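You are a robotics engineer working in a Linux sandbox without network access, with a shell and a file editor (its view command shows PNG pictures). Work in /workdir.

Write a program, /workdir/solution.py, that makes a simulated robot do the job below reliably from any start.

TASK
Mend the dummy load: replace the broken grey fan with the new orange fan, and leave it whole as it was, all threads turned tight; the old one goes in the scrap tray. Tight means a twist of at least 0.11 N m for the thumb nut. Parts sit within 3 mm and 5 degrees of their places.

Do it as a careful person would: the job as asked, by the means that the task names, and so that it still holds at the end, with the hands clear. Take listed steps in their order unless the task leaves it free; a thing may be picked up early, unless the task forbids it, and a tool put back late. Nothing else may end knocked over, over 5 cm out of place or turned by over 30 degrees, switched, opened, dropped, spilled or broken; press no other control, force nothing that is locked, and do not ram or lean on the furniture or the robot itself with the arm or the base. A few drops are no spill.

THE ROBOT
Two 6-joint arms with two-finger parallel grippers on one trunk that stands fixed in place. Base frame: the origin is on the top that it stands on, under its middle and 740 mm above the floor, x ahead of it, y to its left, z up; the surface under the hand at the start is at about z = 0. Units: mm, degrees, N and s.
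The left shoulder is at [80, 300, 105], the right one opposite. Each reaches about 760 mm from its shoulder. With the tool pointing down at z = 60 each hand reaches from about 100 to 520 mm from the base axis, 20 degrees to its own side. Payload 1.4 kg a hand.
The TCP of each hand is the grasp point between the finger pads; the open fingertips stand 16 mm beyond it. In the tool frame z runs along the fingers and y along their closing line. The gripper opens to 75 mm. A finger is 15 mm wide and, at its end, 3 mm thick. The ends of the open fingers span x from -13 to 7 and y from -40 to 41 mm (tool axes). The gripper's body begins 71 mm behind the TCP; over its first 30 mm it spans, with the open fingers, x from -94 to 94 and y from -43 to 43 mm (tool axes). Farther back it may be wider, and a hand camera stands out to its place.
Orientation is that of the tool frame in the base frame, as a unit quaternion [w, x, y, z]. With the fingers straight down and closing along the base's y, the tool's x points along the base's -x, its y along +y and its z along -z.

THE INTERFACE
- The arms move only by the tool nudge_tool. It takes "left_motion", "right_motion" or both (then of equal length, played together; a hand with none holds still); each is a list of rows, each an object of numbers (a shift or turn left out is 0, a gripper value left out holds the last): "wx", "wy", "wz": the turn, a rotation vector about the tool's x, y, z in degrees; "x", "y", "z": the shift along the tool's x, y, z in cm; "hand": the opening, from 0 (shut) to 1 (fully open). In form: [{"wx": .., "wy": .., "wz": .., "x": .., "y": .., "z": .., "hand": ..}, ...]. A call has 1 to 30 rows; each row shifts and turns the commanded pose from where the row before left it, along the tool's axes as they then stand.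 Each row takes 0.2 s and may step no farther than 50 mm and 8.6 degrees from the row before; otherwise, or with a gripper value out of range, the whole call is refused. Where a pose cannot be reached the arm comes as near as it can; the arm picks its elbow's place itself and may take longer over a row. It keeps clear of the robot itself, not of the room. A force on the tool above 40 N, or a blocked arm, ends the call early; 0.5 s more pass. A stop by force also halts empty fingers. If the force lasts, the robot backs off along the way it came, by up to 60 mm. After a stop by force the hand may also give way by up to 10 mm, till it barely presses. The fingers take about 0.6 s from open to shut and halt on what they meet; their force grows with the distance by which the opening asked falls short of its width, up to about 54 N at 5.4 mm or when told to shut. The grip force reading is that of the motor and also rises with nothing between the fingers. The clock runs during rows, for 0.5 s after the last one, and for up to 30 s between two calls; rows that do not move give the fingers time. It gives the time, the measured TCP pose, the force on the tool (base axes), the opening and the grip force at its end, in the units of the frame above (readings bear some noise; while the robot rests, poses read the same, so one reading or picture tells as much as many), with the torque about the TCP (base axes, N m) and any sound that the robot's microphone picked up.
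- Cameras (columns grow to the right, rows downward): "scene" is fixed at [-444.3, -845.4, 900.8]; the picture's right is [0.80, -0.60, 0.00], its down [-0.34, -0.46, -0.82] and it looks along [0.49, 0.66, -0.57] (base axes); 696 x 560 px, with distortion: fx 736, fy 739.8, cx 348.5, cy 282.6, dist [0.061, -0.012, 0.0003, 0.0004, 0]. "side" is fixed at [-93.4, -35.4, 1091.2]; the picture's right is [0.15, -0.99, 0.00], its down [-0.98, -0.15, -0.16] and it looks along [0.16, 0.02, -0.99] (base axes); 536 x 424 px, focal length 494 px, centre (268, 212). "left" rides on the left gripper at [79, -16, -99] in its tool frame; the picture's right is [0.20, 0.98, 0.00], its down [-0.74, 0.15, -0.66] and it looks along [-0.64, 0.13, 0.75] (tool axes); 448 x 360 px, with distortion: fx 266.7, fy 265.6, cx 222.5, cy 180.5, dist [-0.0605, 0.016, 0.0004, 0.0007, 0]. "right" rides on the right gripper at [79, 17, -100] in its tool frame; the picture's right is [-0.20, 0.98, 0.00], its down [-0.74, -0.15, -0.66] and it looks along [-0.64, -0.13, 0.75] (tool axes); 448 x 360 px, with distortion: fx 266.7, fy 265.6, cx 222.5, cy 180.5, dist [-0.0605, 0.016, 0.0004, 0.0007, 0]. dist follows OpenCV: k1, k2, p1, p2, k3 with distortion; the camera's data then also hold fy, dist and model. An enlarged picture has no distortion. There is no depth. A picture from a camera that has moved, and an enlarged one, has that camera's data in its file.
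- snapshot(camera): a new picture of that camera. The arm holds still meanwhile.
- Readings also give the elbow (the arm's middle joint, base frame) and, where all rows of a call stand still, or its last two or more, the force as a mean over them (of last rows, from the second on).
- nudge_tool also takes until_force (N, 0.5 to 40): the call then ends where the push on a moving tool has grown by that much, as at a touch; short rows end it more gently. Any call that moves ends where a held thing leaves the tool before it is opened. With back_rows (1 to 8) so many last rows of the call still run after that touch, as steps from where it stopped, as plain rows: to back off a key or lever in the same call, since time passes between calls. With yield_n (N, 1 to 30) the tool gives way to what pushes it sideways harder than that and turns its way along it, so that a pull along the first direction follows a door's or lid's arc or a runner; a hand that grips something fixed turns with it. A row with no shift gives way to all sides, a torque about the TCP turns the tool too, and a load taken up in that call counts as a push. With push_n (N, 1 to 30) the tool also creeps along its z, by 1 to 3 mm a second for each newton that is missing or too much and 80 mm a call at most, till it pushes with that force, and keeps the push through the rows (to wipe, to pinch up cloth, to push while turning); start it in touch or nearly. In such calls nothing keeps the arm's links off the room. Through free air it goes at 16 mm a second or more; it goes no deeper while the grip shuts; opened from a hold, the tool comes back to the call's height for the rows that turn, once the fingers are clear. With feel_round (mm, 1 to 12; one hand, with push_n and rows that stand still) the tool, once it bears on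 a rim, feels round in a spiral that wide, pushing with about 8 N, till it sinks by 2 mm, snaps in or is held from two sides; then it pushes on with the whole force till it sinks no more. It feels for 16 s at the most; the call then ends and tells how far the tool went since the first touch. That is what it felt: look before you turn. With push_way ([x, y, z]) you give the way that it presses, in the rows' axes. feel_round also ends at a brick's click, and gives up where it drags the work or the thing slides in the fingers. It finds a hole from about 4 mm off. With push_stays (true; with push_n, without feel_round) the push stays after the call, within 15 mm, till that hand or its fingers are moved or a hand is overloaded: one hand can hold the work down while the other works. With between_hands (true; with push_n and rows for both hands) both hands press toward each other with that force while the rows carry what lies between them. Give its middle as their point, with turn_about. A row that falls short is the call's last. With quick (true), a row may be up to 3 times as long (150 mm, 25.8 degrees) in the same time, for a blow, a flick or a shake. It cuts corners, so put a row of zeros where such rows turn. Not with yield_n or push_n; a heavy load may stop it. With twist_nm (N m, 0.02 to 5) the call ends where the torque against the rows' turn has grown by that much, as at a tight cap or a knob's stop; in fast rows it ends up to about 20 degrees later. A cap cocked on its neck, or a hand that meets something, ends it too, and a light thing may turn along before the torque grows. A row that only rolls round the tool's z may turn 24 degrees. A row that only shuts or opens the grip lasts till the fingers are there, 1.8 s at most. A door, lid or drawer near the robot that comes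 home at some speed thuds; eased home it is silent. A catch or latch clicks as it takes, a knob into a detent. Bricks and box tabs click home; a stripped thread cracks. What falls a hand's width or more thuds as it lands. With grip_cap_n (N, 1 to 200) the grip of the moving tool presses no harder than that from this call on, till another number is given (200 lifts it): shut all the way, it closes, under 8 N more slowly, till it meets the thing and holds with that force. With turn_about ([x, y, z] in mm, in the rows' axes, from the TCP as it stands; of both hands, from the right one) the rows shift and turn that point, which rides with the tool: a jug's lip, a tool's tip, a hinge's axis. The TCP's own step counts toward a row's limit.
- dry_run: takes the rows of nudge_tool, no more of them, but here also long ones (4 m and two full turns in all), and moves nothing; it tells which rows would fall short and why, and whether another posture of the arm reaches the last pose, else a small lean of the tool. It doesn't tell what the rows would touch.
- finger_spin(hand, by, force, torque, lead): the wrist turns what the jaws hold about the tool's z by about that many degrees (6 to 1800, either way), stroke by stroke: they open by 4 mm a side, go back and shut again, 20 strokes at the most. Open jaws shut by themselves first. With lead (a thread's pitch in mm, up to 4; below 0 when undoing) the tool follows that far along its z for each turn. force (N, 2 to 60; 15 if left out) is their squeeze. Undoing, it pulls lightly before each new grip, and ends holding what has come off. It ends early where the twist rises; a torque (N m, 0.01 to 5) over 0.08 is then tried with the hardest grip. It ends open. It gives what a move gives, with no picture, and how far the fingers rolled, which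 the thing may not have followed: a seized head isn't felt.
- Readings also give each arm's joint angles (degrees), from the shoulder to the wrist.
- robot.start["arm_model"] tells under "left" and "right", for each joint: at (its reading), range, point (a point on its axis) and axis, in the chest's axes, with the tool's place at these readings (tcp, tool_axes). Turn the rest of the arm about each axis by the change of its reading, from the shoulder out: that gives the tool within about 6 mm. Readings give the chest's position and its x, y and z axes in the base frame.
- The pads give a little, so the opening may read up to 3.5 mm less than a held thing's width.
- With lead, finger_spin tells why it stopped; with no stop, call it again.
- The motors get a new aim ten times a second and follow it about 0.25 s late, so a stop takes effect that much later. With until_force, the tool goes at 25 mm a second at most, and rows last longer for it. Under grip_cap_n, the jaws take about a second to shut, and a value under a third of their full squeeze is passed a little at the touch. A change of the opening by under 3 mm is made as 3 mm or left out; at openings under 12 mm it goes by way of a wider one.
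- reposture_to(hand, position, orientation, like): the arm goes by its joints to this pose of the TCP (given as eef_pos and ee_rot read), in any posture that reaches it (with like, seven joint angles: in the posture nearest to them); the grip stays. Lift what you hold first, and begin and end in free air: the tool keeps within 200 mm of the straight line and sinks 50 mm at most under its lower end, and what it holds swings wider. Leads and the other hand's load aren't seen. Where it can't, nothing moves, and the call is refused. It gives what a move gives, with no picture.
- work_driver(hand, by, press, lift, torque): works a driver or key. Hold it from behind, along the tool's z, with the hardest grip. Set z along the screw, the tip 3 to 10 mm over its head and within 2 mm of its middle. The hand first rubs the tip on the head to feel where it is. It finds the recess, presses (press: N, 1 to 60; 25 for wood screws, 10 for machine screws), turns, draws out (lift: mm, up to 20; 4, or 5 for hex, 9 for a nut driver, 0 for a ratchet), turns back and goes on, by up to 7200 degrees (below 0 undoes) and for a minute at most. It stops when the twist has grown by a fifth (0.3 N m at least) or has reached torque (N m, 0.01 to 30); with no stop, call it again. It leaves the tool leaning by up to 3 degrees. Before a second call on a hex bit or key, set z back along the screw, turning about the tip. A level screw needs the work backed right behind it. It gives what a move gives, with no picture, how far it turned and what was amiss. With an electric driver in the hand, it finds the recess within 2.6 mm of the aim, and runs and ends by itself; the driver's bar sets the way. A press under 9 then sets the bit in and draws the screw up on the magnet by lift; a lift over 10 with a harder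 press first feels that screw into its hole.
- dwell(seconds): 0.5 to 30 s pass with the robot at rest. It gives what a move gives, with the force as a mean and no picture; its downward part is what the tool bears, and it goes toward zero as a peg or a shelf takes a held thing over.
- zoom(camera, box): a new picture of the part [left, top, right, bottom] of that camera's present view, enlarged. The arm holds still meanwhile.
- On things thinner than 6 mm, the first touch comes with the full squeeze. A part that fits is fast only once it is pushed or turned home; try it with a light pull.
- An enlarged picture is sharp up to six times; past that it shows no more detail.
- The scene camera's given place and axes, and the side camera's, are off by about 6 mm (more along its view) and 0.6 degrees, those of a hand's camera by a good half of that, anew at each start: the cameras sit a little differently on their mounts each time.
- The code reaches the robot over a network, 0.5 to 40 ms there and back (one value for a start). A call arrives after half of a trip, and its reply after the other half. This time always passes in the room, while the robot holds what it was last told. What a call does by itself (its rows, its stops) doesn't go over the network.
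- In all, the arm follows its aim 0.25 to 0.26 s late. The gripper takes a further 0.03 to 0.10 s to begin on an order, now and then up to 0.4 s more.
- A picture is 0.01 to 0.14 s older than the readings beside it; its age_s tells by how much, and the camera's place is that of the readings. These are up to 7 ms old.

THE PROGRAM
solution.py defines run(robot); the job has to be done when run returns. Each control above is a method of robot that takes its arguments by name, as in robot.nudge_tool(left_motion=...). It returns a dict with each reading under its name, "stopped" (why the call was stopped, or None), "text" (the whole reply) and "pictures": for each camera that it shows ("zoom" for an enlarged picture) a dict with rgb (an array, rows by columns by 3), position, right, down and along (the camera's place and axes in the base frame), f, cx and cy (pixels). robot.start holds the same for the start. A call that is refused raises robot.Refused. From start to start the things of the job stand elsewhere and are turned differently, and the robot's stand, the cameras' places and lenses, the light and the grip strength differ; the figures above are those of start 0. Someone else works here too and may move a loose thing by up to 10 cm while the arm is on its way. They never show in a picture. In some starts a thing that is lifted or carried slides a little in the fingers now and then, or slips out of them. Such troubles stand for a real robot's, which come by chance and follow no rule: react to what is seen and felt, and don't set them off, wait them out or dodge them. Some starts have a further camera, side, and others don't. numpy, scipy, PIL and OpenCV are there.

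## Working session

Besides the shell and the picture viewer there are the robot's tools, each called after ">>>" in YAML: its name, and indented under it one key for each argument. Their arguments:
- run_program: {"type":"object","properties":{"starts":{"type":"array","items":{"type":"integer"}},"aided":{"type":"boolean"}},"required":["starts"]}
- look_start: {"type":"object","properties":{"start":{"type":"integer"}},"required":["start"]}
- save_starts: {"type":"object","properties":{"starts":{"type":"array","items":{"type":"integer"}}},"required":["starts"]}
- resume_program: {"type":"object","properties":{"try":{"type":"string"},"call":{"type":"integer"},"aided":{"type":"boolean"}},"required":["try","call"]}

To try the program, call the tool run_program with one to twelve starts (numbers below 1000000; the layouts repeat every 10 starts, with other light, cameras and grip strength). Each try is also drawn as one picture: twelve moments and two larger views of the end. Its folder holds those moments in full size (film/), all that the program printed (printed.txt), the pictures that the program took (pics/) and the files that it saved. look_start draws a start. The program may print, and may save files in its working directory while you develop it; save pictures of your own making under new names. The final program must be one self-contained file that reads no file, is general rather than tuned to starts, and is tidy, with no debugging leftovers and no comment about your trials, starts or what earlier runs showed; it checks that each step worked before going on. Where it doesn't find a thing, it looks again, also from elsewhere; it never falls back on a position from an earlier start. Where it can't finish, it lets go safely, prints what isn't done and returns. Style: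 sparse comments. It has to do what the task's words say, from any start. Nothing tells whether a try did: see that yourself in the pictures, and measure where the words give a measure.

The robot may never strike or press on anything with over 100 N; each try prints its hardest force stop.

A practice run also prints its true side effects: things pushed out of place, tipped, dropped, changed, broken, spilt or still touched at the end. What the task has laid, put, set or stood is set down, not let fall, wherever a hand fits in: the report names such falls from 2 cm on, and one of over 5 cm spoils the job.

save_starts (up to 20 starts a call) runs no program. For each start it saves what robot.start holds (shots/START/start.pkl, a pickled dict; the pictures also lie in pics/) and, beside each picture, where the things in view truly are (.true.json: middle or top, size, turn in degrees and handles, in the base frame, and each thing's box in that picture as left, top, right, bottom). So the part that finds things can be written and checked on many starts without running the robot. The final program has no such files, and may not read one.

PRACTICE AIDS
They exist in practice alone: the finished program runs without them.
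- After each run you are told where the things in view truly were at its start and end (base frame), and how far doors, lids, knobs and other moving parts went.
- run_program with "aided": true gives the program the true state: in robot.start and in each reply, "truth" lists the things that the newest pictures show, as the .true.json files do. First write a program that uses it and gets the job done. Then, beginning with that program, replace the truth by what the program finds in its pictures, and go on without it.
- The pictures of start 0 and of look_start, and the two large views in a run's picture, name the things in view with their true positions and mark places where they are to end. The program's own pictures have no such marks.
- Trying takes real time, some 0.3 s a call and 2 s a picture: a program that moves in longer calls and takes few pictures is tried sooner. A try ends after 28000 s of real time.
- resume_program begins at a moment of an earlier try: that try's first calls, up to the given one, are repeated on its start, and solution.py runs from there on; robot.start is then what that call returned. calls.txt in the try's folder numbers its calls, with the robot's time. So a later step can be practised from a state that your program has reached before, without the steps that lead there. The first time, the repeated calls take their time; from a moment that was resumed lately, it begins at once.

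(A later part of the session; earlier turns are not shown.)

>>> run_program:
  starts: [20,21,22,23,24,25,26,27,28,29]
  aided: true

```text
start 20: the program crashed; ended at 214 s after 139 calls; force stops 0; side effects: none; picture: runs/043_start20/film.png
truly, at the start (base frame, mm): dummy load middle [172.0, 105.0, 41.0], turned -97.0 degrees; new orange fan middle [28.0, -119.0, 13.0], turned 65.0 degrees; white fan guard middle [172.0, 105.0, 81.0], turned -97.0 degrees; thumb nut middle [151.0, 133.0, 88.0], turned -97.0 degrees; thumb nut middle [194.0, 77.0, 88.0], turned -97.0 degrees; broken grey fan middle [169.0, 106.0, 61.0], turned -97.0 degrees; scrap tray top [209.0, 352.0, 4.0], turned -61.0 degrees; scrap tray middle [209.0, 352.0, 14.0], turned -61.0 degrees; fan leaflet middle [460.0, 53.0, 133.0], turned -82.0 degrees
truly, at the end (base frame, mm): dummy load middle [172.0, 105.0, 41.0], turned -97.0 degrees; new orange fan middle [28.0, -119.0, 13.0], turned 65.0 degrees; white fan guard middle [172.0, 105.0, 81.0], turned -97.0 degrees; thumb nut middle [151.0, 133.0, 88.0], turned -97.0 degrees; thumb nut middle [312.0, 476.0, 10.0], turned 59.0 degrees; broken grey fan middle [169.0, 106.0, 61.0], turned -97.0 degrees; scrap tray top [209.0, 352.0, 4.0], turned -61.0 degrees; scrap tray middle [209.0, 352.0, 14.0], turned -61.0 degrees; fan leaflet middle [460.0, 53.0, 133.0], turned -82.0 degrees
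#133 tipped k1 [([312.0, 476.0, 10.0], 90)] #133 TROUBLE Trouble('no hand can bring the thumb nut to its place')
#135 TROUBLE Trouble('no hand can bring the thumb nut to its place')
#137 TROUBLE Trouble('no hand can bring the thumb nut to its place')
#139 TROUBLE Trouble('no hand can bring the thumb nut to its place')
#139 TROUBLE Trouble('no hand can bring the thumb nut to its place')
#139 TROUBLE Trouble('no hand can bring the thumb nut to its place')
#139 TROUBLE Trouble('no hand can bring the thumb nut to its place')
#139 TROUBLE Trouble('no hand can bring the thumb nut to its place')
#139 TROUBLE Trouble('no hand can bring the thumb nut to its place')
Traceback (most recent call last):
  File "solution.py", line 2260, in run
    j.insist(flip); swap(fake,real); real.X=None
    ~~~~~~~~^^^^^^
  File "solution.py", line 2135, in insist
    return step(*things)
  File "solution.py", line 2259, in flip
    while fake.fallen: j.tip_up(fake)
                       ~~~~~~~~^^^^^^
  File "solution.py", line 2247, in tip_up
    _tip(s,t); print(f'#{PROXY.n} tipped k{t.fallen}',nuts(),end=' ')
    ~~~~^^^^^
  File "solution.py", line 1834, in tip_up
    self.set_down(self.fetch(thing, lambda: goals, 7), goals)
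                  ~~~~~~~~~~^^^^^^^^^^^^^^^^^^^^^^^^^
  File "solution.py", line 1850, in fetch
    between = self.relay(thing, goals())
  File "solution.py", line 1659, in relay
    raise Trouble(f"no hand can bring the {thing.name} to its place")
<run_path>.Trouble: no hand can bring the thumb nut to its place

start 21: the program crashed; ended at 410 s after 341 calls; force stops 0; side effects: none; picture: runs/043_start21/film.png
truly, at the start (base frame, mm): dummy load middle [171.0, 69.0, 41.0], turned -62.0 degrees; new orange fan middle [101.0, -149.0, 13.0], turned -140.0 degrees; white fan guard middle [171.0, 69.0, 81.0], turned -62.0 degrees; thumb nut middle [137.0, 79.0, 88.0], turned -62.0 degrees; thumb nut middle [205.0, 58.0, 88.0], turned -62.0 degrees; broken grey fan middle [168.0, 67.0, 61.0], turned -62.0 degrees; scrap tray top [236.0, 324.0, 4.0], turned -78.0 degrees; scrap tray middle [236.0, 324.0, 14.0], turned -78.0 degrees; fan leaflet middle [449.0, 195.0, 133.0], turned -94.0 degrees
truly, at the end (base frame, mm): dummy load middle [171.0, 69.0, 41.0], turned -62.0 degrees; new orange fan middle [101.0, -149.0, 13.0], turned -140.0 degrees; white fan guard middle [171.0, 69.0, 81.0], turned -62.0 degrees; thumb nut middle [137.0, 79.0, 88.0], turned -62.0 degrees; thumb nut middle [271.0, 473.0, 10.0], turned -121.0 degrees; broken grey fan middle [168.0, 67.0, 61.0], turned -62.0 degrees; scrap tray top [236.0, 324.0, 4.0], turned -78.0 degrees; scrap tray middle [236.0, 324.0, 14.0], turned -78.0 degrees; fan leaflet middle [449.0, 195.0, 133.0], turned -94.0 degrees
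#123 TROUBLE Trouble('the fingers do not get round the thumb nut')
#141 TROUBLE Trouble('the fingers do not get round the thumb nut')
#186 TROUBLE Trouble('the fingers do not get round the thumb nut')
#230 TROUBLE Trouble('the fingers do not get round the thumb nut')
   #231 nudge_tool {} w=45.1 row 1 (row 1: the arm can't take that pose from this posture; short by 0.0 mm and 3.0 degrees)
#273 TROUBLE Trouble('the fingers do not get round the thumb nut')
#291 TROUBLE Trouble('the fingers do not get round the thumb nut')
#309 TROUBLE Trouble('the fingers do not get round the thumb nut')
#339 tipped k1 [([271.0, 473.0, 10.0], 90)] #339 TROUBLE Trouble('no hand can bring the thumb nut to its place')
#341 TROUBLE Trouble('no hand can bring the thumb nut to its place')
Traceback (most recent call last):
  File "solution.py", line 2260, in run
    j.insist(flip); swap(fake,real); real.X=None
    ~~~~~~~~^^^^^^
  File "solution.py", line 2135, in insist
    return step(*things)
  File "solution.py", line 2259, in flip
    while fake.fallen: j.tip_up(fake)
                       ~~~~~~~~^^^^^^
  File "solution.py", line 2247, in tip_up
    _tip(s,t); print(f'#{PROXY.n} tipped k{t.fallen}',nuts(),end=' ')
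    ~~~~^^^^^
  File "solution.py", line 1834, in tip_up
    self.set_down(self.fetch(thing, lambda: goals, 7), goals)
                  ~~~~~~~~~~^^^^^^^^^^^^^^^^^^^^^^^^^
  File "solution.py", line 1850, in fetch
    between = self.relay(thing, goals())
  File "solution.py", line 1659, in relay
    raise Trouble(f"no hand can bring the {thing.name} to its place")
<run_path>.Trouble: no hand can bring the thumb nut to its place

start 22: the program crashed; ended at 293 s after 202 calls; force stops 0; side effects: none; picture: runs/043_start22/film.png
truly, at the start (base frame, mm): dummy load middle [190.0, 20.0, 41.0], turned 137.0 degrees; new orange fan middle [233.0, 248.0, 13.0], turned 10.0 degrees; white fan guard middle [190.0, 20.0, 81.0], turned 137.0 degrees; thumb nut middle [225.0, 21.0, 88.0], turned 137.0 degrees; thumb nut middle [155.0, 18.0, 88.0], turned 137.0 degrees; broken grey fan middle [192.0, 22.0, 61.0], turned 137.0 degrees; scrap tray top [277.0, -204.0, 4.0], turned 87.0 degrees; scrap tray middle [277.0, -204.0, 14.0], turned 87.0 degrees
truly, at the end (base frame, mm): dummy load middle [190.0, 20.0, 41.0], turned 137.0 degrees; new orange fan middle [233.0, 248.0, 13.0], turned 10.0 degrees; white fan guard middle [190.0, 20.0, 81.0], turned 137.0 degrees; thumb nut middle [225.0, 21.0, 88.0], turned 137.0 degrees; thumb nut middle [284.0, 412.0, 10.0], turned 57.0 degrees; broken grey fan middle [192.0, 22.0, 61.0], turned 137.0 degrees; scrap tray top [277.0, -204.0, 4.0], turned 87.0 degrees; scrap tray middle [277.0, -204.0, 14.0], turned 87.0 degrees
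#97 TROUBLE Trouble('the fingers do not get round the thumb nut')
#139 TROUBLE Trouble('the fingers do not get round the thumb nut')
#196 tipped k1 [([284.0, 412.0, 10.0], 90)] #196 TROUBLE Trouble('no hand can bring the thumb nut to its place')
#198 TROUBLE Trouble('no hand can bring the thumb nut to its place')
#200 TROUBLE Trouble('no hand can bring the thumb nut to its place')
#202 TROUBLE Trouble('no hand can bring the thumb nut to its place')
#202 TROUBLE Trouble('no hand can bring the thumb nut to its place')
#202 TROUBLE Trouble('no hand can bring the thumb nut to its place')
#202 TROUBLE Trouble('no hand can bring the thumb nut to its place')
Traceback (most recent call last):
  File "solution.py", line 2260, in run
    j.insist(flip); swap(fake,real); real.X=None
    ~~~~~~~~^^^^^^
  File "solution.py", line 2135, in insist
    return step(*things)
  File "solution.py", line 2259, in flip
    while fake.fallen: j.tip_up(fake)
                       ~~~~~~~~^^^^^^
  File "solution.py", line 2247, in tip_up
    _tip(s,t); print(f'#{PROXY.n} tipped k{t.fallen}',nuts(),end=' ')
    ~~~~^^^^^
  File "solution.py", line 1834, in tip_up
    self.set_down(self.fetch(thing, lambda: goals, 7), goals)
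                  ~~~~~~~~~~^^^^^^^^^^^^^^^^^^^^^^^^^
  File "solution.py", line 1850, in fetch
    between = self.relay(thing, goals())
  File "solution.py", line 1659, in relay
    raise Trouble(f"no hand can bring the {thing.name} to its place")
<run_path>.Trouble: no hand can bring the thumb nut to its place

start 23: the program crashed; ended at 183 s after 112 calls; force stops 0; side effects: none; picture: runs/043_start23/film.png
truly, at the start (base frame, mm): dummy load middle [342.0, 303.0, 41.0], turned -79.0 degrees; new orange fan middle [135.0, 28.0, 13.0], turned 62.0 degrees; white fan guard middle [342.0, 303.0, 81.0], turned -79.0 degrees; thumb nut middle [313.0, 322.0, 88.0], turned -79.0 degrees; thumb nut middle [372.0, 283.0, 88.0], turned -79.0 degrees; broken grey fan middle [339.0, 302.0, 61.0], turned -79.0 degrees; scrap tray top [436.0, 555.0, 4.0], turned -111.0 degrees; fan leaflet middle [534.0, 117.0, 133.0], turned -124.0 degrees; scrap tray middle [436.0, 555.0, 14.0], turned -111.0 degrees
truly, at the end (base frame, mm): dummy load middle [342.0, 303.0, 41.0], turned -79.0 degrees; new orange fan middle [135.0, 28.0, 13.0], turned 62.0 degrees; white fan guard middle [342.0, 303.0, 81.0], turned -79.0 degrees; thumb nut middle [313.0, 322.0, 88.0], turned -79.0 degrees; thumb nut middle [362.0, 141.0, 10.0], turned -90.0 degrees; broken grey fan middle [339.0, 302.0, 61.0], turned -79.0 degrees; scrap tray top [436.0, 555.0, 4.0], turned -111.0 degrees; fan leaflet middle [534.0, 117.0, 133.0], turned -124.0 degrees; scrap tray middle [436.0, 555.0, 14.0], turned -111.0 degrees
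#106 tipped k1 [([362.0, 141.0, 10.0], 90)] #106 TROUBLE Trouble('no hand can bring the thumb nut to its place')
#108 TROUBLE Trouble('no hand can bring the thumb nut to its place')
#110 TROUBLE Trouble('no hand can bring the thumb nut to its place')
#112 TROUBLE Trouble('no hand can bring the thumb nut to its place')
#112 TROUBLE Trouble('no hand can bring the thumb nut to its place')
#112 TROUBLE Trouble('no hand can bring the thumb nut to its place')
#112 TROUBLE Trouble('no hand can bring the thumb nut to its place')
#112 TROUBLE Trouble('no hand can bring the thumb nut to its place')
#112 TROUBLE Trouble('no hand can bring the thumb nut to its place')
Traceback (most recent call last):
  File "solution.py", line 2260, in run
    j.insist(flip); swap(fake,real); real.X=None
    ~~~~~~~~^^^^^^
  File "solution.py", line 2135, in insist
    return step(*things)
  File "solution.py", line 2259, in flip
    while fake.fallen: j.tip_up(fake)
                       ~~~~~~~~^^^^^^
  File "solution.py", line 2247, in tip_up
    _tip(s,t); print(f'#{PROXY.n} tipped k{t.fallen}',nuts(),end=' ')
    ~~~~^^^^^
  File "solution.py", line 1834, in tip_up
    self.set_down(self.fetch(thing, lambda: goals, 7), goals)
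                  ~~~~~~~~~~^^^^^^^^^^^^^^^^^^^^^^^^^
  File "solution.py", line 1850, in fetch
    between = self.relay(thing, goals())
  File "solution.py", line 1659, in relay
    raise Trouble(f"no hand can bring the {thing.name} to its place")
<run_path>.Trouble: no hand can bring the thumb nut to its place

start 24: the program crashed; ended at 224 s after 150 calls; force stops 0; side effects: none; picture: runs/043_start24/film.png
truly, at the start (base frame, mm): dummy load middle [332.0, 331.0, 41.0], turned -169.0 degrees; new orange fan middle [140.0, 47.0, 13.0], turned 89.0 degrees; white fan guard middle [332.0, 331.0, 81.0], turned -169.0 degrees; thumb nut middle [352.0, 361.0, 88.0], turned -169.0 degrees; thumb nut middle [313.0, 302.0, 88.0], turned -169.0 degrees; broken grey fan middle [332.0, 335.0, 61.0], turned -169.0 degrees; scrap tray top [446.0, 518.0, 4.0], turned -133.0 degrees; fan leaflet middle [479.0, 134.0, 133.0], turned -140.0 degrees; scrap tray middle [446.0, 518.0, 14.0], turned -133.0 degrees
truly, at the end (base frame, mm): dummy load middle [332.0, 331.0, 41.0], turned -169.0 degrees; new orange fan middle [140.0, 47.0, 13.0], turned 89.0 degrees; white fan guard middle [332.0, 332.0, 81.0], turned -169.0 degrees; thumb nut middle [287.0, 463.0, 10.0], turned -61.0 degrees; thumb nut middle [313.0, 302.0, 88.0], turned -169.0 degrees; broken grey fan middle [332.0, 335.0, 61.0], turned -169.0 degrees; scrap tray top [446.0, 518.0, 4.0], turned -133.0 degrees; scrap tray middle [446.0, 518.0, 14.0], turned -133.0 degrees; fan leaflet middle [479.0, 134.0, 133.0], turned -140.0 degrees
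#92 TROUBLE Trouble('the fingers do not get round the thumb nut')
#144 tipped k1 [([287.0, 463.0, 10.0], 90)] #144 TROUBLE Trouble('no hand can bring the thumb nut to its place')
#146 TROUBLE Trouble('no hand can bring the thumb nut to its place')
#148 TROUBLE Trouble('no hand can bring the thumb nut to its place')
#150 TROUBLE Trouble('no hand can bring the thumb nut to its place')
#150 TROUBLE Trouble('no hand can bring the thumb nut to its place')
#150 TROUBLE Trouble('no hand can bring the thumb nut to its place')
#150 TROUBLE Trouble('no hand can bring the thumb nut to its place')
#150 TROUBLE Trouble('no hand can bring the thumb nut to its place')
Traceback (most recent call last):
  File "solution.py", line 2260, in run
    j.insist(flip); swap(fake,real); real.X=None
    ~~~~~~~~^^^^^^
  File "solution.py", line 2135, in insist
    return step(*things)
  File "solution.py", line 2259, in flip
    while fake.fallen: j.tip_up(fake)
                       ~~~~~~~~^^^^^^
  File "solution.py", line 2247, in tip_up
    _tip(s,t); print(f'#{PROXY.n} tipped k{t.fallen}',nuts(),end=' ')
    ~~~~^^^^^
  File "solution.py", line 1834, in tip_up
    self.set_down(self.fetch(thing, lambda: goals, 7), goals)
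                  ~~~~~~~~~~^^^^^^^^^^^^^^^^^^^^^^^^^
  File "solution.py", line 1850, in fetch
    between = self.relay(thing, goals())
  File "solution.py", line 1659, in relay
    raise Trouble(f"no hand can bring the {thing.name} to its place")
<run_path>.Trouble: no hand can bring the thumb nut to its place

start 25: the program crashed; ended at 188 s after 116 calls; force stops 0; side effects: none; picture: runs/043_start25/film.png
truly, at the start (base frame, mm): dummy load middle [338.0, 317.0, 41.0], turned -99.0 degrees; new orange fan middle [212.0, 89.0, 13.0], turned 34.0 degrees; white fan guard middle [338.0, 317.0, 81.0], turned -99.0 degrees; thumb nut middle [318.0, 345.0, 88.0], turned -99.0 degrees; thumb nut middle [359.0, 288.0, 88.0], turned -99.0 degrees; broken grey fan middle [335.0, 317.0, 61.0], turned -99.0 degrees; scrap tray top [491.0, 497.0, 4.0], turned -128.0 degrees; scrap tray middle [491.0, 497.0, 14.0], turned -128.0 degrees; fan leaflet middle [463.0, 39.0, 133.0], turned -153.0 degrees
truly, at the end (base frame, mm): dummy load middle [338.0, 317.0, 41.0], turned -99.0 degrees; new orange fan middle [212.0, 89.0, 13.0], turned 34.0 degrees; white fan guard middle [338.0, 317.0, 81.0], turned -99.0 degrees; thumb nut middle [318.0, 345.0, 88.0], turned -99.0 degrees; thumb nut middle [316.0, 487.0, 10.0], turned -59.0 degrees; broken grey fan middle [335.0, 317.0, 61.0], turned -99.0 degrees; scrap tray top [491.0, 497.0, 4.0], turned -128.0 degrees; scrap tray middle [491.0, 497.0, 14.0], turned -128.0 degrees; fan leaflet middle [463.0, 39.0, 133.0], turned -153.0 degrees
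#110 tipped k1 [([316.0, 487.0, 10.0], 90)] #110 TROUBLE Trouble('no hand can bring the thumb nut to its place')
#112 TROUBLE Trouble('no hand can bring the thumb nut to its place')
#114 TROUBLE Trouble('no hand can bring the thumb nut to its place')
#116 TROUBLE Trouble('no hand can bring the thumb nut to its place')
#116 TROUBLE Trouble('no hand can bring the thumb nut to its place')
#116 TROUBLE Trouble('no hand can bring the thumb nut to its place')
#116 TROUBLE Trouble('no hand can bring the thumb nut to its place')
#116 TROUBLE Trouble('no hand can bring the thumb nut to its place')
#116 TROUBLE Trouble('no hand can bring the thumb nut to its place')
Traceback (most recent call last):
  File "solution.py", line 2260, in run
    j.insist(flip); swap(fake,real); real.X=None
    ~~~~~~~~^^^^^^
  File "solution.py", line 2135, in insist
    return step(*things)
  File "solution.py", line 2259, in flip
    while fake.fallen: j.tip_up(fake)
                       ~~~~~~~~^^^^^^
  File "solution.py", line 2247, in tip_up
    _tip(s,t); print(f'#{PROXY.n} tipped k{t.fallen}',nuts(),end=' ')
    ~~~~^^^^^
  File "solution.py", line 1834, in tip_up
    self.set_down(self.fetch(thing, lambda: goals, 7), goals)
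                  ~~~~~~~~~~^^^^^^^^^^^^^^^^^^^^^^^^^
  File "solution.py", line 1850, in fetch
    between = self.relay(thing, goals())
  File "solution.py", line 1659, in relay
    raise Trouble(f"no hand can bring the {thing.name} to its place")
<run_path>.Trouble: no hand can bring the thumb nut to its place

start 26: the program crashed; ended at 313 s after 226 calls; force stops 0; side effects: none; picture: runs/043_start26/film.png
truly, at the start (base frame, mm): dummy load middle [170.0, -21.0, 41.0], turned -119.0 degrees; new orange fan middle [243.0, -321.0, 13.0], turned 28.0 degrees; white fan guard middle [170.0, -21.0, 81.0], turned -119.0 degrees; thumb nut middle [160.0, 13.0, 88.0], turned -119.0 degrees; thumb nut middle [179.0, -55.0, 88.0], turned -119.0 degrees; broken grey fan middle [167.0, -20.0, 61.0], turned -119.0 degrees; scrap tray top [256.0, 260.0, 4.0], turned -82.0 degrees; scrap tray middle [256.0, 260.0, 14.0], turned -82.0 degrees; fan leaflet middle [454.0, -116.0, 133.0], turned -92.0 degrees
truly, at the end (base frame, mm): dummy load middle [170.0, -21.0, 41.0], turned -119.0 degrees; new orange fan middle [243.0, -321.0, 13.0], turned 28.0 degrees; white fan guard middle [170.0, -21.0, 81.0], turned -119.0 degrees; thumb nut middle [160.0, 13.0, 88.0], turned -119.0 degrees; thumb nut middle [283.0, -98.0, 10.0], turned 153.0 degrees; broken grey fan middle [167.0, -20.0, 61.0], turned -119.0 degrees; scrap tray top [256.0, 260.0, 4.0], turned -82.0 degrees; fan leaflet middle [454.0, -116.0, 133.0], turned -92.0 degrees; scrap tray middle [256.0, 260.0, 14.0], turned -82.0 degrees
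#141 TROUBLE Trouble('the fingers do not get round the thumb nut')
#220 tipped k1 [([283.0, -98.0, 10.0], 90)] #220 TROUBLE Trouble('no hand can bring the thumb nut to its place')
#222 TROUBLE Trouble('no hand can bring the thumb nut to its place')
#224 TROUBLE Trouble('no hand can bring the thumb nut to its place')
#226 TROUBLE Trouble('no hand can bring the thumb nut to its place')
#226 TROUBLE Trouble('no hand can bring the thumb nut to its place')
#226 TROUBLE Trouble('no hand can bring the thumb nut to its place')
#226 TROUBLE Trouble('no hand can bring the thumb nut to its place')
#226 TROUBLE Trouble('no hand can bring the thumb nut to its place')
Traceback (most recent call last):
  File "solution.py", line 2260, in run
    j.insist(flip); swap(fake,real); real.X=None
    ~~~~~~~~^^^^^^
  File "solution.py", line 2135, in insist
    return step(*things)
  File "solution.py", line 2259, in flip
    while fake.fallen: j.tip_up(fake)
                       ~~~~~~~~^^^^^^
  File "solution.py", line 2247, in tip_up
    _tip(s,t); print(f'#{PROXY.n} tipped k{t.fallen}',nuts(),end=' ')
    ~~~~^^^^^
  File "solution.py", line 1834, in tip_up
    self.set_down(self.fetch(thing, lambda: goals, 7), goals)
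                  ~~~~~~~~~~^^^^^^^^^^^^^^^^^^^^^^^^^
  File "solution.py", line 1850, in fetch
    between = self.relay(thing, goals())
  File "solution.py", line 1659, in relay
    raise Trouble(f"no hand can bring the {thing.name} to its place")
<run_path>.Trouble: no hand can bring the thumb nut to its place

start 27: the program crashed; ended at 276 s after 195 calls; force stops 0; side effects: none; picture: runs/043_start27/film.png
truly, at the start (base frame, mm): dummy load middle [325.0, 254.0, 41.0], turned -112.0 degrees; new orange fan middle [105.0, 78.0, 13.0], turned 112.0 degrees; white fan guard middle [325.0, 254.0, 81.0], turned -112.0 degrees; thumb nut middle [311.0, 286.0, 88.0], turned -112.0 degrees; thumb nut middle [339.0, 221.0, 88.0], turned -112.0 degrees; broken grey fan middle [322.0, 255.0, 61.0], turned -112.0 degrees; scrap tray top [384.0, 493.0, 4.0], turned -167.0 degrees; scrap tray middle [384.0, 493.0, 14.0], turned -167.0 degrees; fan leaflet middle [563.0, 115.0, 133.0], turned -141.0 degrees
truly, at the end (base frame, mm): dummy load middle [325.0, 254.0, 41.0], turned -111.0 degrees; new orange fan middle [105.0, 78.0, 13.0], turned 112.0 degrees; white fan guard middle [325.0, 254.0, 81.0], turned -111.0 degrees; thumb nut middle [311.0, 286.0, 88.0], turned -111.0 degrees; thumb nut middle [270.0, 486.0, 10.0], turned 120.0 degrees; broken grey fan middle [322.0, 255.0, 61.0], turned -111.0 degrees; scrap tray top [384.0, 493.0, 4.0], turned -167.0 degrees; scrap tray middle [384.0, 493.0, 14.0], turned -167.0 degrees
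#96 TROUBLE Trouble('the fingers do not get round the thumb nut')
#135 TROUBLE Trouble('the fingers do not get round the thumb nut')
#189 tipped k1 [([270.0, 486.0, 10.0], 90)] #189 TROUBLE Trouble('no hand can bring the thumb nut to its place')
#191 TROUBLE Trouble('no hand can bring the thumb nut to its place')
#193 TROUBLE Trouble('no hand can bring the thumb nut to its place')
#195 TROUBLE Trouble('no hand can bring the thumb nut to its place')
#195 TROUBLE Trouble('no hand can bring the thumb nut to its place')
#195 TROUBLE Trouble('no hand can bring the thumb nut to its place')
#195 TROUBLE Trouble('no hand can bring the thumb nut to its place')
Traceback (most recent call last):
  File "solution.py", line 2260, in run
    j.insist(flip); swap(fake,real); real.X=None
    ~~~~~~~~^^^^^^
  File "solution.py", line 2135, in insist
    return step(*things)
  File "solution.py", line 2259, in flip
    while fake.fallen: j.tip_up(fake)
                       ~~~~~~~~^^^^^^
  File "solution.py", line 2247, in tip_up
    _tip(s,t); print(f'#{PROXY.n} tipped k{t.fallen}',nuts(),end=' ')
    ~~~~^^^^^
  File "solution.py", line 1834, in tip_up
    self.set_down(self.fetch(thing, lambda: goals, 7), goals)
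                  ~~~~~~~~~~^^^^^^^^^^^^^^^^^^^^^^^^^
  File "solution.py", line 1850, in fetch
    between = self.relay(thing, goals())
  File "solution.py", line 1659, in relay
    raise Trouble(f"no hand can bring the {thing.name} to its place")
<run_path>.Trouble: no hand can bring the thumb nut to its place

start 28: the program ran to its end; ended at 429 s after 365 calls; force stops 0; side effects: none; picture: runs/043_start28/film.png
truly, at the start (base frame, mm): dummy load middle [184.0, -133.0, 41.0], turned -45.0 degrees; new orange fan middle [261.0, 52.0, 13.0], turned 66.0 degrees; white fan guard middle [184.0, -133.0, 81.0], turned -45.0 degrees; thumb nut middle [149.0, -133.0, 88.0], turned -45.0 degrees; thumb nut middle [219.0, -133.0, 88.0], turned -45.0 degrees; broken grey fan middle [182.0, -136.0, 61.0], turned -45.0 degrees; scrap tray top [172.0, 184.0, 4.0], turned -89.0 degrees; scrap tray middle [172.0, 184.0, 14.0], turned -89.0 degrees; fan leaflet middle [452.0, -41.0, 133.0], turned -98.0 degrees
truly, at the end (base frame, mm): dummy load middle [184.0, -133.0, 41.0], turned -45.0 degrees; new orange fan middle [261.0, 52.0, 13.0], turned 66.0 degrees; white fan guard middle [184.0, -133.0, 81.0], turned -45.0 degrees; thumb nut middle [149.0, -133.0, 88.0], turned -45.0 degrees; thumb nut middle [219.0, -133.0, 92.0], turned -121.0 degrees; broken grey fan middle [182.0, -136.0, 61.0], turned -45.0 degrees; scrap tray top [172.0, 184.0, 4.0], turned -89.0 degrees; scrap tray middle [172.0, 184.0, 14.0], turned -89.0 degrees; fan leaflet middle [452.0, -41.0, 133.0], turned -98.0 degrees
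   #109 nudge_tool {} w=0.0 stopped in row 5 (right hand): the held thing left the tool; the commanded pose is now the measured one
#109 TROUBLE Lost('the thumb nut is not where it was')
#127 found thumb nut k0 [ 257. -423.    6.] truth [([269.0, -419.0, 12.0], 180)] [flipped #127 t=198] [([269.0, -419.0, 12.0], 180)]
#129 TROUBLE Lost('the thumb nut is not where it was')
#135 found thumb nut k3 [ 260. -421.    6.] truth [([269.0, -419.0, 12.0], 180)] #190 tipped k2 [([347.0, -452.0, 9.0], 76)] #246 TROUBLE Trouble('the fingers do not get round the thumb nut')
#262 TROUBLE Lost('the thumb nut is not where it was')
#268 found thumb nut k2 [ 322. -441.   10.] truth [([336.0, -432.0, 10.0], 90)] #325 tipped k0 [([352.0, -452.0, 12.0], 0)] 
#362 MOUNTED least 0.51 [([149.0, -133.0, 88.0], 0), ([219.0, -133.0, 92.0], 0)]
wall 1313 cpu 64

start 29: the program crashed; ended at 355 s after 261 calls; force stops 0; side effects: none; picture: runs/043_start29/film.png
truly, at the start (base frame, mm): dummy load middle [167.0, 124.0, 41.0], turned -68.0 degrees; new orange fan middle [186.0, -73.0, 13.0], turned 153.0 degrees; white fan guard middle [167.0, 124.0, 81.0], turned -68.0 degrees; thumb nut middle [135.0, 139.0, 88.0], turned -68.0 degrees; thumb nut middle [200.0, 110.0, 88.0], turned -68.0 degrees; broken grey fan middle [164.0, 123.0, 61.0], turned -68.0 degrees; scrap tray top [219.0, 392.0, 4.0], turned -90.0 degrees; scrap tray middle [219.0, 392.0, 14.0], turned -90.0 degrees; fan leaflet middle [463.0, 52.0, 133.0], turned -75.0 degrees
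truly, at the end (base frame, mm): dummy load middle [167.0, 124.0, 41.0], turned -69.0 degrees; new orange fan middle [186.0, -73.0, 13.0], turned 153.0 degrees; white fan guard middle [167.0, 124.0, 81.0], turned -69.0 degrees; thumb nut middle [293.0, 73.0, 10.0], turned -179.0 degrees; thumb nut middle [200.0, 110.0, 88.0], turned -69.0 degrees; broken grey fan middle [164.0, 123.0, 61.0], turned -69.0 degrees; scrap tray top [219.0, 392.0, 4.0], turned -90.0 degrees; fan leaflet middle [474.0, 57.0, 133.0], turned -76.0 degrees; scrap tray middle [219.0, 392.0, 14.0], turned -90.0 degrees
#132 TROUBLE Trouble('the fingers do not get round the thumb nut')
#150 TROUBLE Trouble('the fingers do not get round the thumb nut')
#191 TROUBLE Trouble('the fingers do not get round the thumb nut')
#219 TROUBLE Lost('the thumb nut is not where it was')
#227 found thumb nut k3 [238. 145.  18.] truth [([252.0, 147.0, 12.0], 0)] #255 tipped k1 [([293.0, 73.0, 10.0], 90)] #255 TROUBLE Trouble('no hand can bring the thumb nut to its place')
#257 TROUBLE Trouble('no hand can bring the thumb nut to its place')
#259 TROUBLE Trouble('no hand can bring the thumb nut to its place')
#261 TROUBLE Trouble('no hand can bring the thumb nut to its place')
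#261 TROUBLE Trouble('no hand can bring the thumb nut to its place')
Traceback (most recent call last):
  File "solution.py", line 2260, in run
    j.insist(flip); swap(fake,real); real.X=None
    ~~~~~~~~^^^^^^
  File "solution.py", line 2135, in insist
    return step(*things)
  File "solution.py", line 2259, in flip
    while fake.fallen: j.tip_up(fake)
                       ~~~~~~~~^^^^^^
  File "solution.py", line 2247, in tip_up
    _tip(s,t); print(f'#{PROXY.n} tipped k{t.fallen}',nuts(),end=' ')
    ~~~~^^^^^
  File "solution.py", line 1834, in tip_up
    self.set_down(self.fetch(thing, lambda: goals, 7), goals)
                  ~~~~~~~~~~^^^^^^^^^^^^^^^^^^^^^^^^^
  File "solution.py", line 1850, in fetch
    between = self.relay(thing, goals())
  File "solution.py", line 1659, in relay
    raise Trouble(f"no hand can bring the {thing.name} to its place")
<run_path>.Trouble: no hand can bring the thumb nut to its place
```

```bash
cd /workdir; n=$(grep -n "TROUBLE Trouble('the fingers" runs/043_start21/moves.txt | head -1 | cut -d: -f1); sed -n "$((n-26)),$((n))p" runs/043_start21/moves.txt | grep -v crept | cut -c1-210; echo; n=$(grep -n "TROUBLE Trouble('the fingers" runs/043_start28/moves.txt | head -1 | cut -d: -f1); sed -n "$((n-24)),$((n))p" runs/043_start28/moves.txt | grep -v crept | cut -c1-210
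```

```text
#104 t=169.4 reposture_to left rows=0 {} p=[276.1, 177.2, 18.4] q=[36.3, 5.4, 0.0, 123.7, 50.8, 87.8, -53.3] F=[-0.3, -0.1, 2.9] M=[0.0, -0.02, -0.01] w=19.2 g=32.5 {}
#105 t=170.3 nudge_tool left rows=1 {} p=[276.0, 177.2, 18.5] q=[36.3, 5.4, 0.0, 123.7, 50.8, 87.8, -53.3] F=[1.4, -1.0, -0.4] M=[-0.02, 0.0, 0.0] w=35.1 g=0.1 {}
#106 t=171.7 nudge_tool left rows=4 {} p=[275.8, 178.2, 54.5] q=[36.1, 2.2, 0.0, 118.3, 59.3, 87.8, -53.4] F=[0.0, -0.9, -1.8] M=[0.03, -0.05, 0.0] w=35.1 g=0.0 {}
    fit fits/0107_020_measure share=0.82 n=109 d=[-0.07  0.2  -0.13 -1.29 -0.24 -0.02] sd=[0.09 0.31 0.52 0.45 0.48 1.66] cpu=0.1
#108 t=175.0 nudge_tool left rows=11 {} p=[274.2, 170.8, 58.1] q=[50.2, 27.1, 0.0, 100.7, 79.7, 110.5, -34.5] F=[-1.3, 1.5, -0.7] M=[-0.04, 0.04, 0.0] w=35.1 g=0.0 {}
    fit fits/0109_021_measure share=0.69 n=86 d=[ 0.63  0.03  1.12  0.36 -3.02 -0.04] sd=[0.13 0.26 0.71 3.   1.29 1.62] cpu=0.1
#110 t=176.2 nudge_tool left rows=3 {} p=[272.3, 172.8, 39.7] q=[51.2, 29.3, 0.0, 103.4, 76.0, 112.7, -32.1] F=[-0.7, 0.1, 0.8] M=[0.0, 0.05, -0.03] w=35.1 g=0.1 {}
    fit fits/0111_022_measure share=0.71 n=86 d=[-0.26 -0.72  0.82  0.61 -5.46 -0.06] sd=[0.15 0.23 0.64 2.72 1.32 1.62] cpu=0.0
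#112 t=177.3 nudge_tool left rows=2 {} p=[274.6, 171.1, 40.3] q=[51.7, 29.3, 0.0, 103.4, 75.5, 114.3, -30.2] F=[-0.1, 1.8, 0.7] M=[0.01, 0.06, 0.01] w=35.1 g=0.0 {}
#113 t=178.2 nudge_tool left rows=2 {} p=[275.5, 170.7, 39.9] q=[51.7, 29.3, 0.0, 103.4, 75.2, 114.5, -30.2] F=[0.6, 1.3, 0.8] M=[0.0, 0.05, 0.01] w=35.1 g=0.1 {}
#114 t=179.5 nudge_tool left rows=4 {} p=[274.8, 174.7, 25.9] q=[51.4, 30.8, 0.0, 105.3, 72.6, 114.7, -30.8] F=[0.7, -1.6, 9.8] M=[-1.15, 0.36, 0.28] w=35.1 g=0.1 {}
    fit fits/0115_023_measure share=0.69 n=87 d=[-1.31  0.94  0.8   0.02 -7.56 -0.05] sd=[0.16 0.22 0.6  2.46 1.26 1.62] cpu=0.1
#116 t=180.6 nudge_tool left rows=2 {} p=[273.9, 173.4, 26.0] q=[51.9, 30.2, 0.0, 105.9, 71.9, 115.0, -30.3] F=[2.4, -3.2, 10.5] M=[-1.19, 0.46, 0.14] w=35.1 g=0.1 {}
#117 t=181.5 nudge_tool left rows=2 {} p=[273.8, 173.5, 25.2] q=[52.0, 29.4, 0.0, 106.8, 70.7, 115.2, -30.0] F=[2.4, -2.8, 11.3] M=[-1.27, 0.46, 0.07] w=35.1 g=0.0 {}
    fit fits/0118_024_measure share=0.66 n=87 d=[-2.74 -1.52  0.13  0.18 -8.73 -0.04] sd=[0.19 0.18 0.61 2.15 1.38 1.62] cpu=0.1
#119 t=182.6 nudge_tool left rows=2 {} p=[273.9, 173.3, 26.6] q=[52.6, 29.2, 0.0, 107.0, 70.6, 116.2, -29.1] F=[1.4, -2.3, 13.5] M=[-1.55, 0.53, 0.07] w=35.1 g=0.1 {}
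#120 t=183.6 nudge_tool left rows=2 {} p=[273.7, 173.3, 27.4] q=[52.8, 29.3, 0.0, 107.1, 70.8, 116.8, -28.5] F=[-0.9, 0.3, 14.1] M=[-1.47, 0.57, 0.03] w=35.1 g=0.1 {}
    fit fits/0121_025_measure share=0.76 n=97 d=[-3.82  0.02  1.2  -0.52 -0.59 -0.11] sd=[0.17 0.1  0.54 1.22 1.1  1.61] cpu=0.1
#122 t=184.8 nudge_tool left rows=3 {} p=[275.9, 174.7, 21.3] q=[50.1, 31.6, 0.0, 104.2, 73.0, 111.9, -34.3] F=[-0.4, 2.3, 1.4] M=[-0.22, 0.04, 0.07] w=35.1 g=0.1 {}
#123 t=185.8 nudge_tool left rows=2 {} p=[275.1, 173.3, 21.4] q=[50.4, 31.8, 0.0, 104.0, 73.2, 111.8, -34.1] F=[-1.6, 4.6, 4.8] M=[-0.48, 0.18, -0.09] w=35.1 g=0.0 {}
  TROUBLE Trouble('the fingers do not get round the thumb nut') Traceback (most recent call last):

#228 t=295.4 dwell right rows=0 {'seconds': 0.5} p=[320.7, -446.5, 38.8] q=[-53.0, 22.1, 0.0, 111.5, 58.9, 57.9, 59.0] F=[0.3, -0.1, 0.8] M=[0.0, -0.05, -0.01] w=35.3 g=0.1 {}
    fit fits/0229_035_measure share=0.86 n=72 d=[ 0.42  1.51 -0.93 -1.12  1.09  0.21] sd=[0.09 0.14 0.73 3.68 6.41 0.49] cpu=0.1
#230 t=296.4 nudge_tool right rows=2 {} p=[321.6, -445.5, 41.3] q=[-52.8, 22.8, 0.0, 110.3, 60.7, 57.9, 59.1] F=[-2.2, 2.8, -0.4] M=[0.0, -0.03, 0.01] w=35.3 g=0.1 {}
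#231 t=297.8 nudge_tool right rows=4 {} p=[319.7, -445.6, 17.1] q=[-52.8, 25.4, 0.0, 112.5, 55.8, 58.5, 58.2] F=[-1.6, -1.4, 4.4] M=[-0.03, -0.01, -0.09] w=35.2 g=0.1 {}
    fit fits/0232_036_measure share=0.78 n=71 d=[ 0.28  0.68 -1.18 -2.73 -1.21  0.29] sd=[0.12 0.15 0.76 2.8  4.39 0.57] cpu=0.1
#233 t=298.8 nudge_tool right rows=2 {} p=[319.8, -445.1, 19.0] q=[-53.0, 23.1, 0.0, 114.9, 53.0, 57.8, 58.1] F=[0.1, -4.0, 0.4] M=[0.02, 0.09, 0.01] w=35.3 g=0.2 {}
#234 t=299.7 nudge_tool right rows=2 {} p=[321.1, -445.2, 18.3] q=[-53.0, 23.4, 0.0, 115.0, 52.5, 57.3, 58.1] F=[-1.6, 1.5, 1.7] M=[-0.04, 0.05, -0.02] w=35.3 g=0.7 {}
#236 t=300.7 dwell right rows=0 {'seconds': 0.5} p=[321.4, -445.1, 18.3] q=[-53.0, 23.4, 0.0, 115.0, 52.4, 57.2, 58.1] F=[-1.8, -1.3, 4.2] M=[-0.03, 0.1, 0.04] w=35.3 g=0.1 {}
    fit fits/0237_037_measure share=0.69 n=74 d=[ 0.21  0.39 -0.66 -1.35  2.99 -0.2 ] sd=[0.09 0.1  0.7  3.39 5.55 0.74] cpu=0.1
#238 t=301.7 nudge_tool right rows=2 {} p=[323.1, -445.2, 18.1] q=[-52.1, 25.2, 0.0, 112.1, 56.0, 59.1, 60.3] F=[-1.4, 0.8, 1.4] M=[-0.04, -0.06, 0.02] w=35.3 g=0.3 {}
#239 t=302.6 nudge_tool right rows=2 {} p=[323.1, -445.2, 18.1] q=[-52.1, 25.2, 0.0, 112.1, 56.0, 59.1, 60.5] F=[-1.1, 1.2, 1.4] M=[0.02, -0.06, -0.02] w=35.3 g=0.7 {}
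#241 t=303.7 dwell right rows=0 {'seconds': 0.5} p=[323.1, -445.2, 18.1] q=[-52.1, 25.2, 0.0, 112.0, 56.1, 59.1, 60.5] F=[-1.2, 1.9, 1.6] M=[-0.01, -0.04, -0.01] w=35.3 g=0.7 {}
#243 t=304.7 dwell right rows=0 {'seconds': 0.5} p=[323.1, -445.2, 18.1] q=[-52.1, 25.2, 0.0, 112.0, 56.1, 59.1, 60.5] F=[-1.9, 1.6, 1.3] M=[-0.04, -0.08, -0.04] w=35.3 g=0.1 {}
    fit fits/0244_038_measure share=0.73 n=74 d=[ 0.46  0.7  -1.49  3.96  1.72  0.26] sd=[0.12 0.1  0.65 2.77 4.56 0.55] cpu=0.1
#245 t=305.7 nudge_tool right rows=2 {} p=[321.7, -447.8, 21.3] q=[-53.8, 29.0, 0.0, 108.8, 60.7, 55.8, 56.9] F=[-2.1, 2.5, 5.2] M=[-0.45, 0.13, -0.15] w=35.2 g=0.0 {}
#246 t=306.6 nudge_tool right rows=2 {} p=[321.9, -446.7, 21.0] q=[-53.6, 29.1, 0.0, 108.8, 60.7, 55.7, 56.7] F=[-4.6, 2.4, 8.0] M=[-0.8, 0.23, -0.37] w=35.0 g=0.0 {}
  TROUBLE Trouble('the fingers do not get round the thumb nut') Traceback (most recent call last):
```

View /workdir/runs/043_start29/film.png

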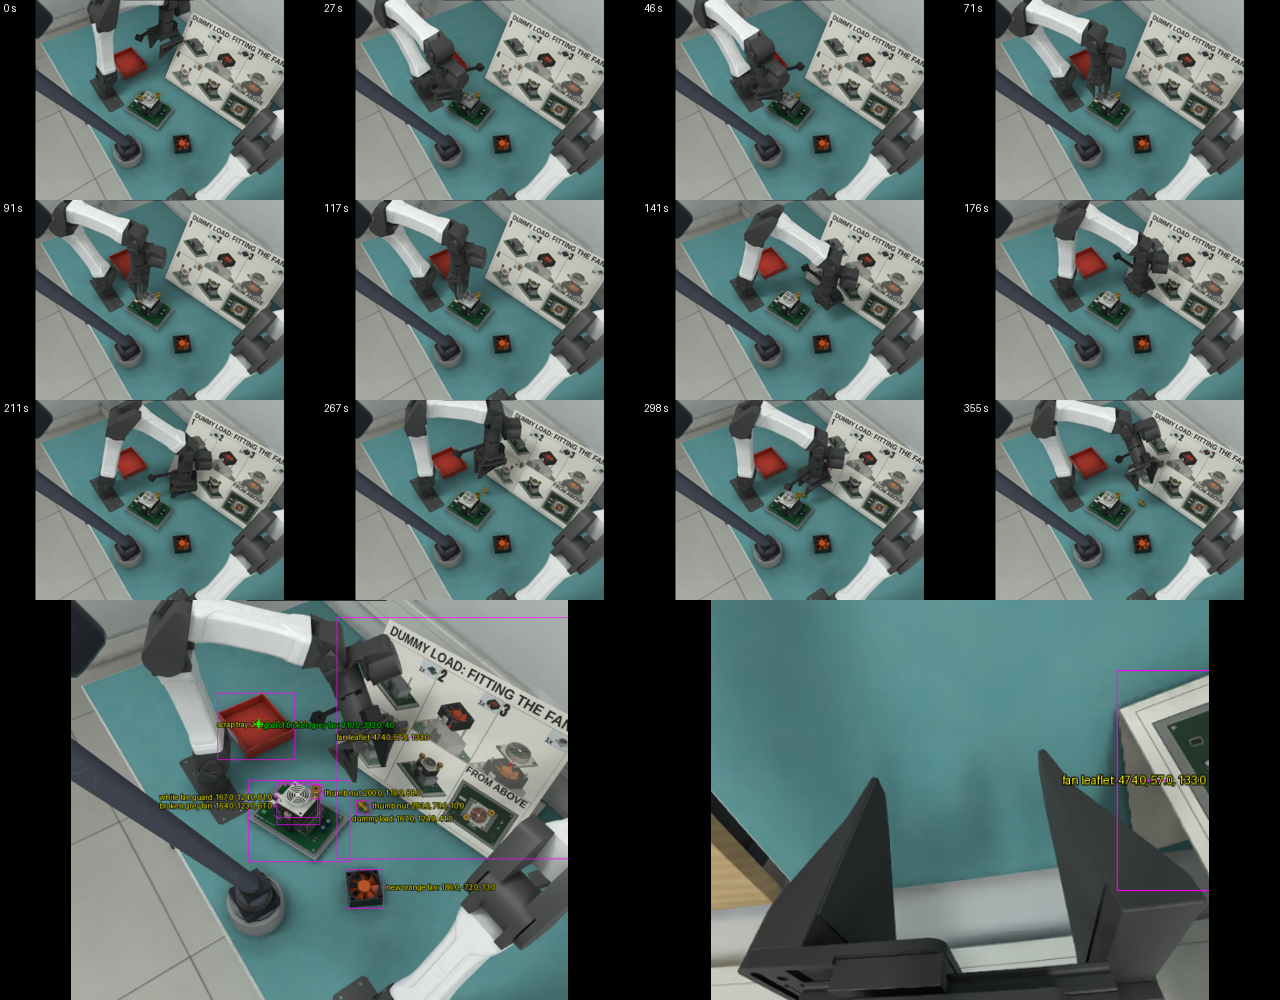

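```bash
cd /workdir; cp dev/final_040.py solution.py; wc -l dev/p*.py; cat dev/x13.py; cat dev/build dev/final
```

```text
   103 dev/p0_head.py
   316 dev/p1_vision.py
   124 dev/p2_models.py
    64 dev/p3_chain.py
   230 dev/p4_arm.py
    86 dev/p5_world.py
   297 dev/p6_room.py
   138 dev/p7_find.py
   811 dev/p8_job.py
   107 dev/plan.py
   120 dev/plan_mv.py
   116 dev/plan_tip.py
    93 dev/planlib.py
  2605 total
# turns a thumb nut upside down first, then has it found and fitted
_seek=Job.seek
def nuts(): return [(t['centre'],t['tilt']) for t in PROXY.truth if t['name']=='thumb nut' and 'centre' in t and t['centre'][2]<60]
def seek(s,thing,pics=None):
    _seek(s,thing,pics)
    if pics is None: print(f'#{PROXY.n} found {thing.name} k{thing.fallen} {apply(thing.X,thing.model.centre).round()} truth',nuts(),end=' ')
Job.seek=seek
_tip=Job.tip_up
def tip_up(s,t):
    _tip(s,t); print(f'#{PROXY.n} tipped k{t.fallen}',nuts(),end=' ')
Job.tip_up=tip_up
def run(robot):
    W=time.time(); robot=begin(robot); j=Job(robot); r=j.room; rng=np.random.default_rng(int(robot.start['left_eef_pos'][0]*10))
    j.insist(j.survey); real=r.nuts[int(rng.integers(2))]; F=down(0,0,24)
    j.insist(j.take_off,real)
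    fake=Thing('thumb nut',Model((0,0,6)).plus(real.model,F),real.tint,1,20,from_above(18),real.home); fake.may_fall((104,90,180))
    fake.X,fake.doubt=real.X@inv(F),KNOWN
    def swap(a,b):
        for L in (r.nuts,r.parts,r.things): L[L.index(a)]=b
    swap(real,fake)
    def flip():
        while fake.fallen: j.tip_up(fake)
    j.insist(flip); swap(fake,real); real.X=None
    spots=r.free_spots(real); d=norm(spots-fake.X[:2,3],axis=1); near=spots[(d>45)&(d<100)&(np.min([norm(spots-a.chain.base,axis=1) for a in j.arms],0)<330)]
    real.X=flat(*near[rng.integers(len(near))]); real.doubt=KNOWN
    j.back_off(); j.back_off(); checkpoint(j,'flipped'); print(nuts())
    j.insist(j.mount,real); print(f'\n#{PROXY.n} MOUNTED least {real.least}',[(t['centre'],t['tilt']) for t in PROXY.truth if t['name']=='thumb nut' and 'centre' in t])
    for arm in j.arms: j.insist(j.withdraw,arm)
    print(f'wall {time.time()-W:.0f} cpu {time.process_time():.0f}')
#!/bin/bash
cd /workdir; cat dev/p[0-9]_*.py dev/harness.py "$1" > solution.py; python3 -m py_compile solution.py
#!/usr/bin/env python3
import glob,re,py_compile
s=''.join(open(f).read() for f in sorted(glob.glob('/workdir/dev/p[0-8]_*.py')))
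out=[]
for l in s.split('\n'):
    if l.strip().startswith('say('): continue
    l=re.sub(r'^(\s*)e = (.*)  # dev$',r'\1\2',l)
    out.append(l)
open('/workdir/solution.py','w').write('\n'.join(out))
py_compile.compile('/workdir/solution.py',doraise=True)
```

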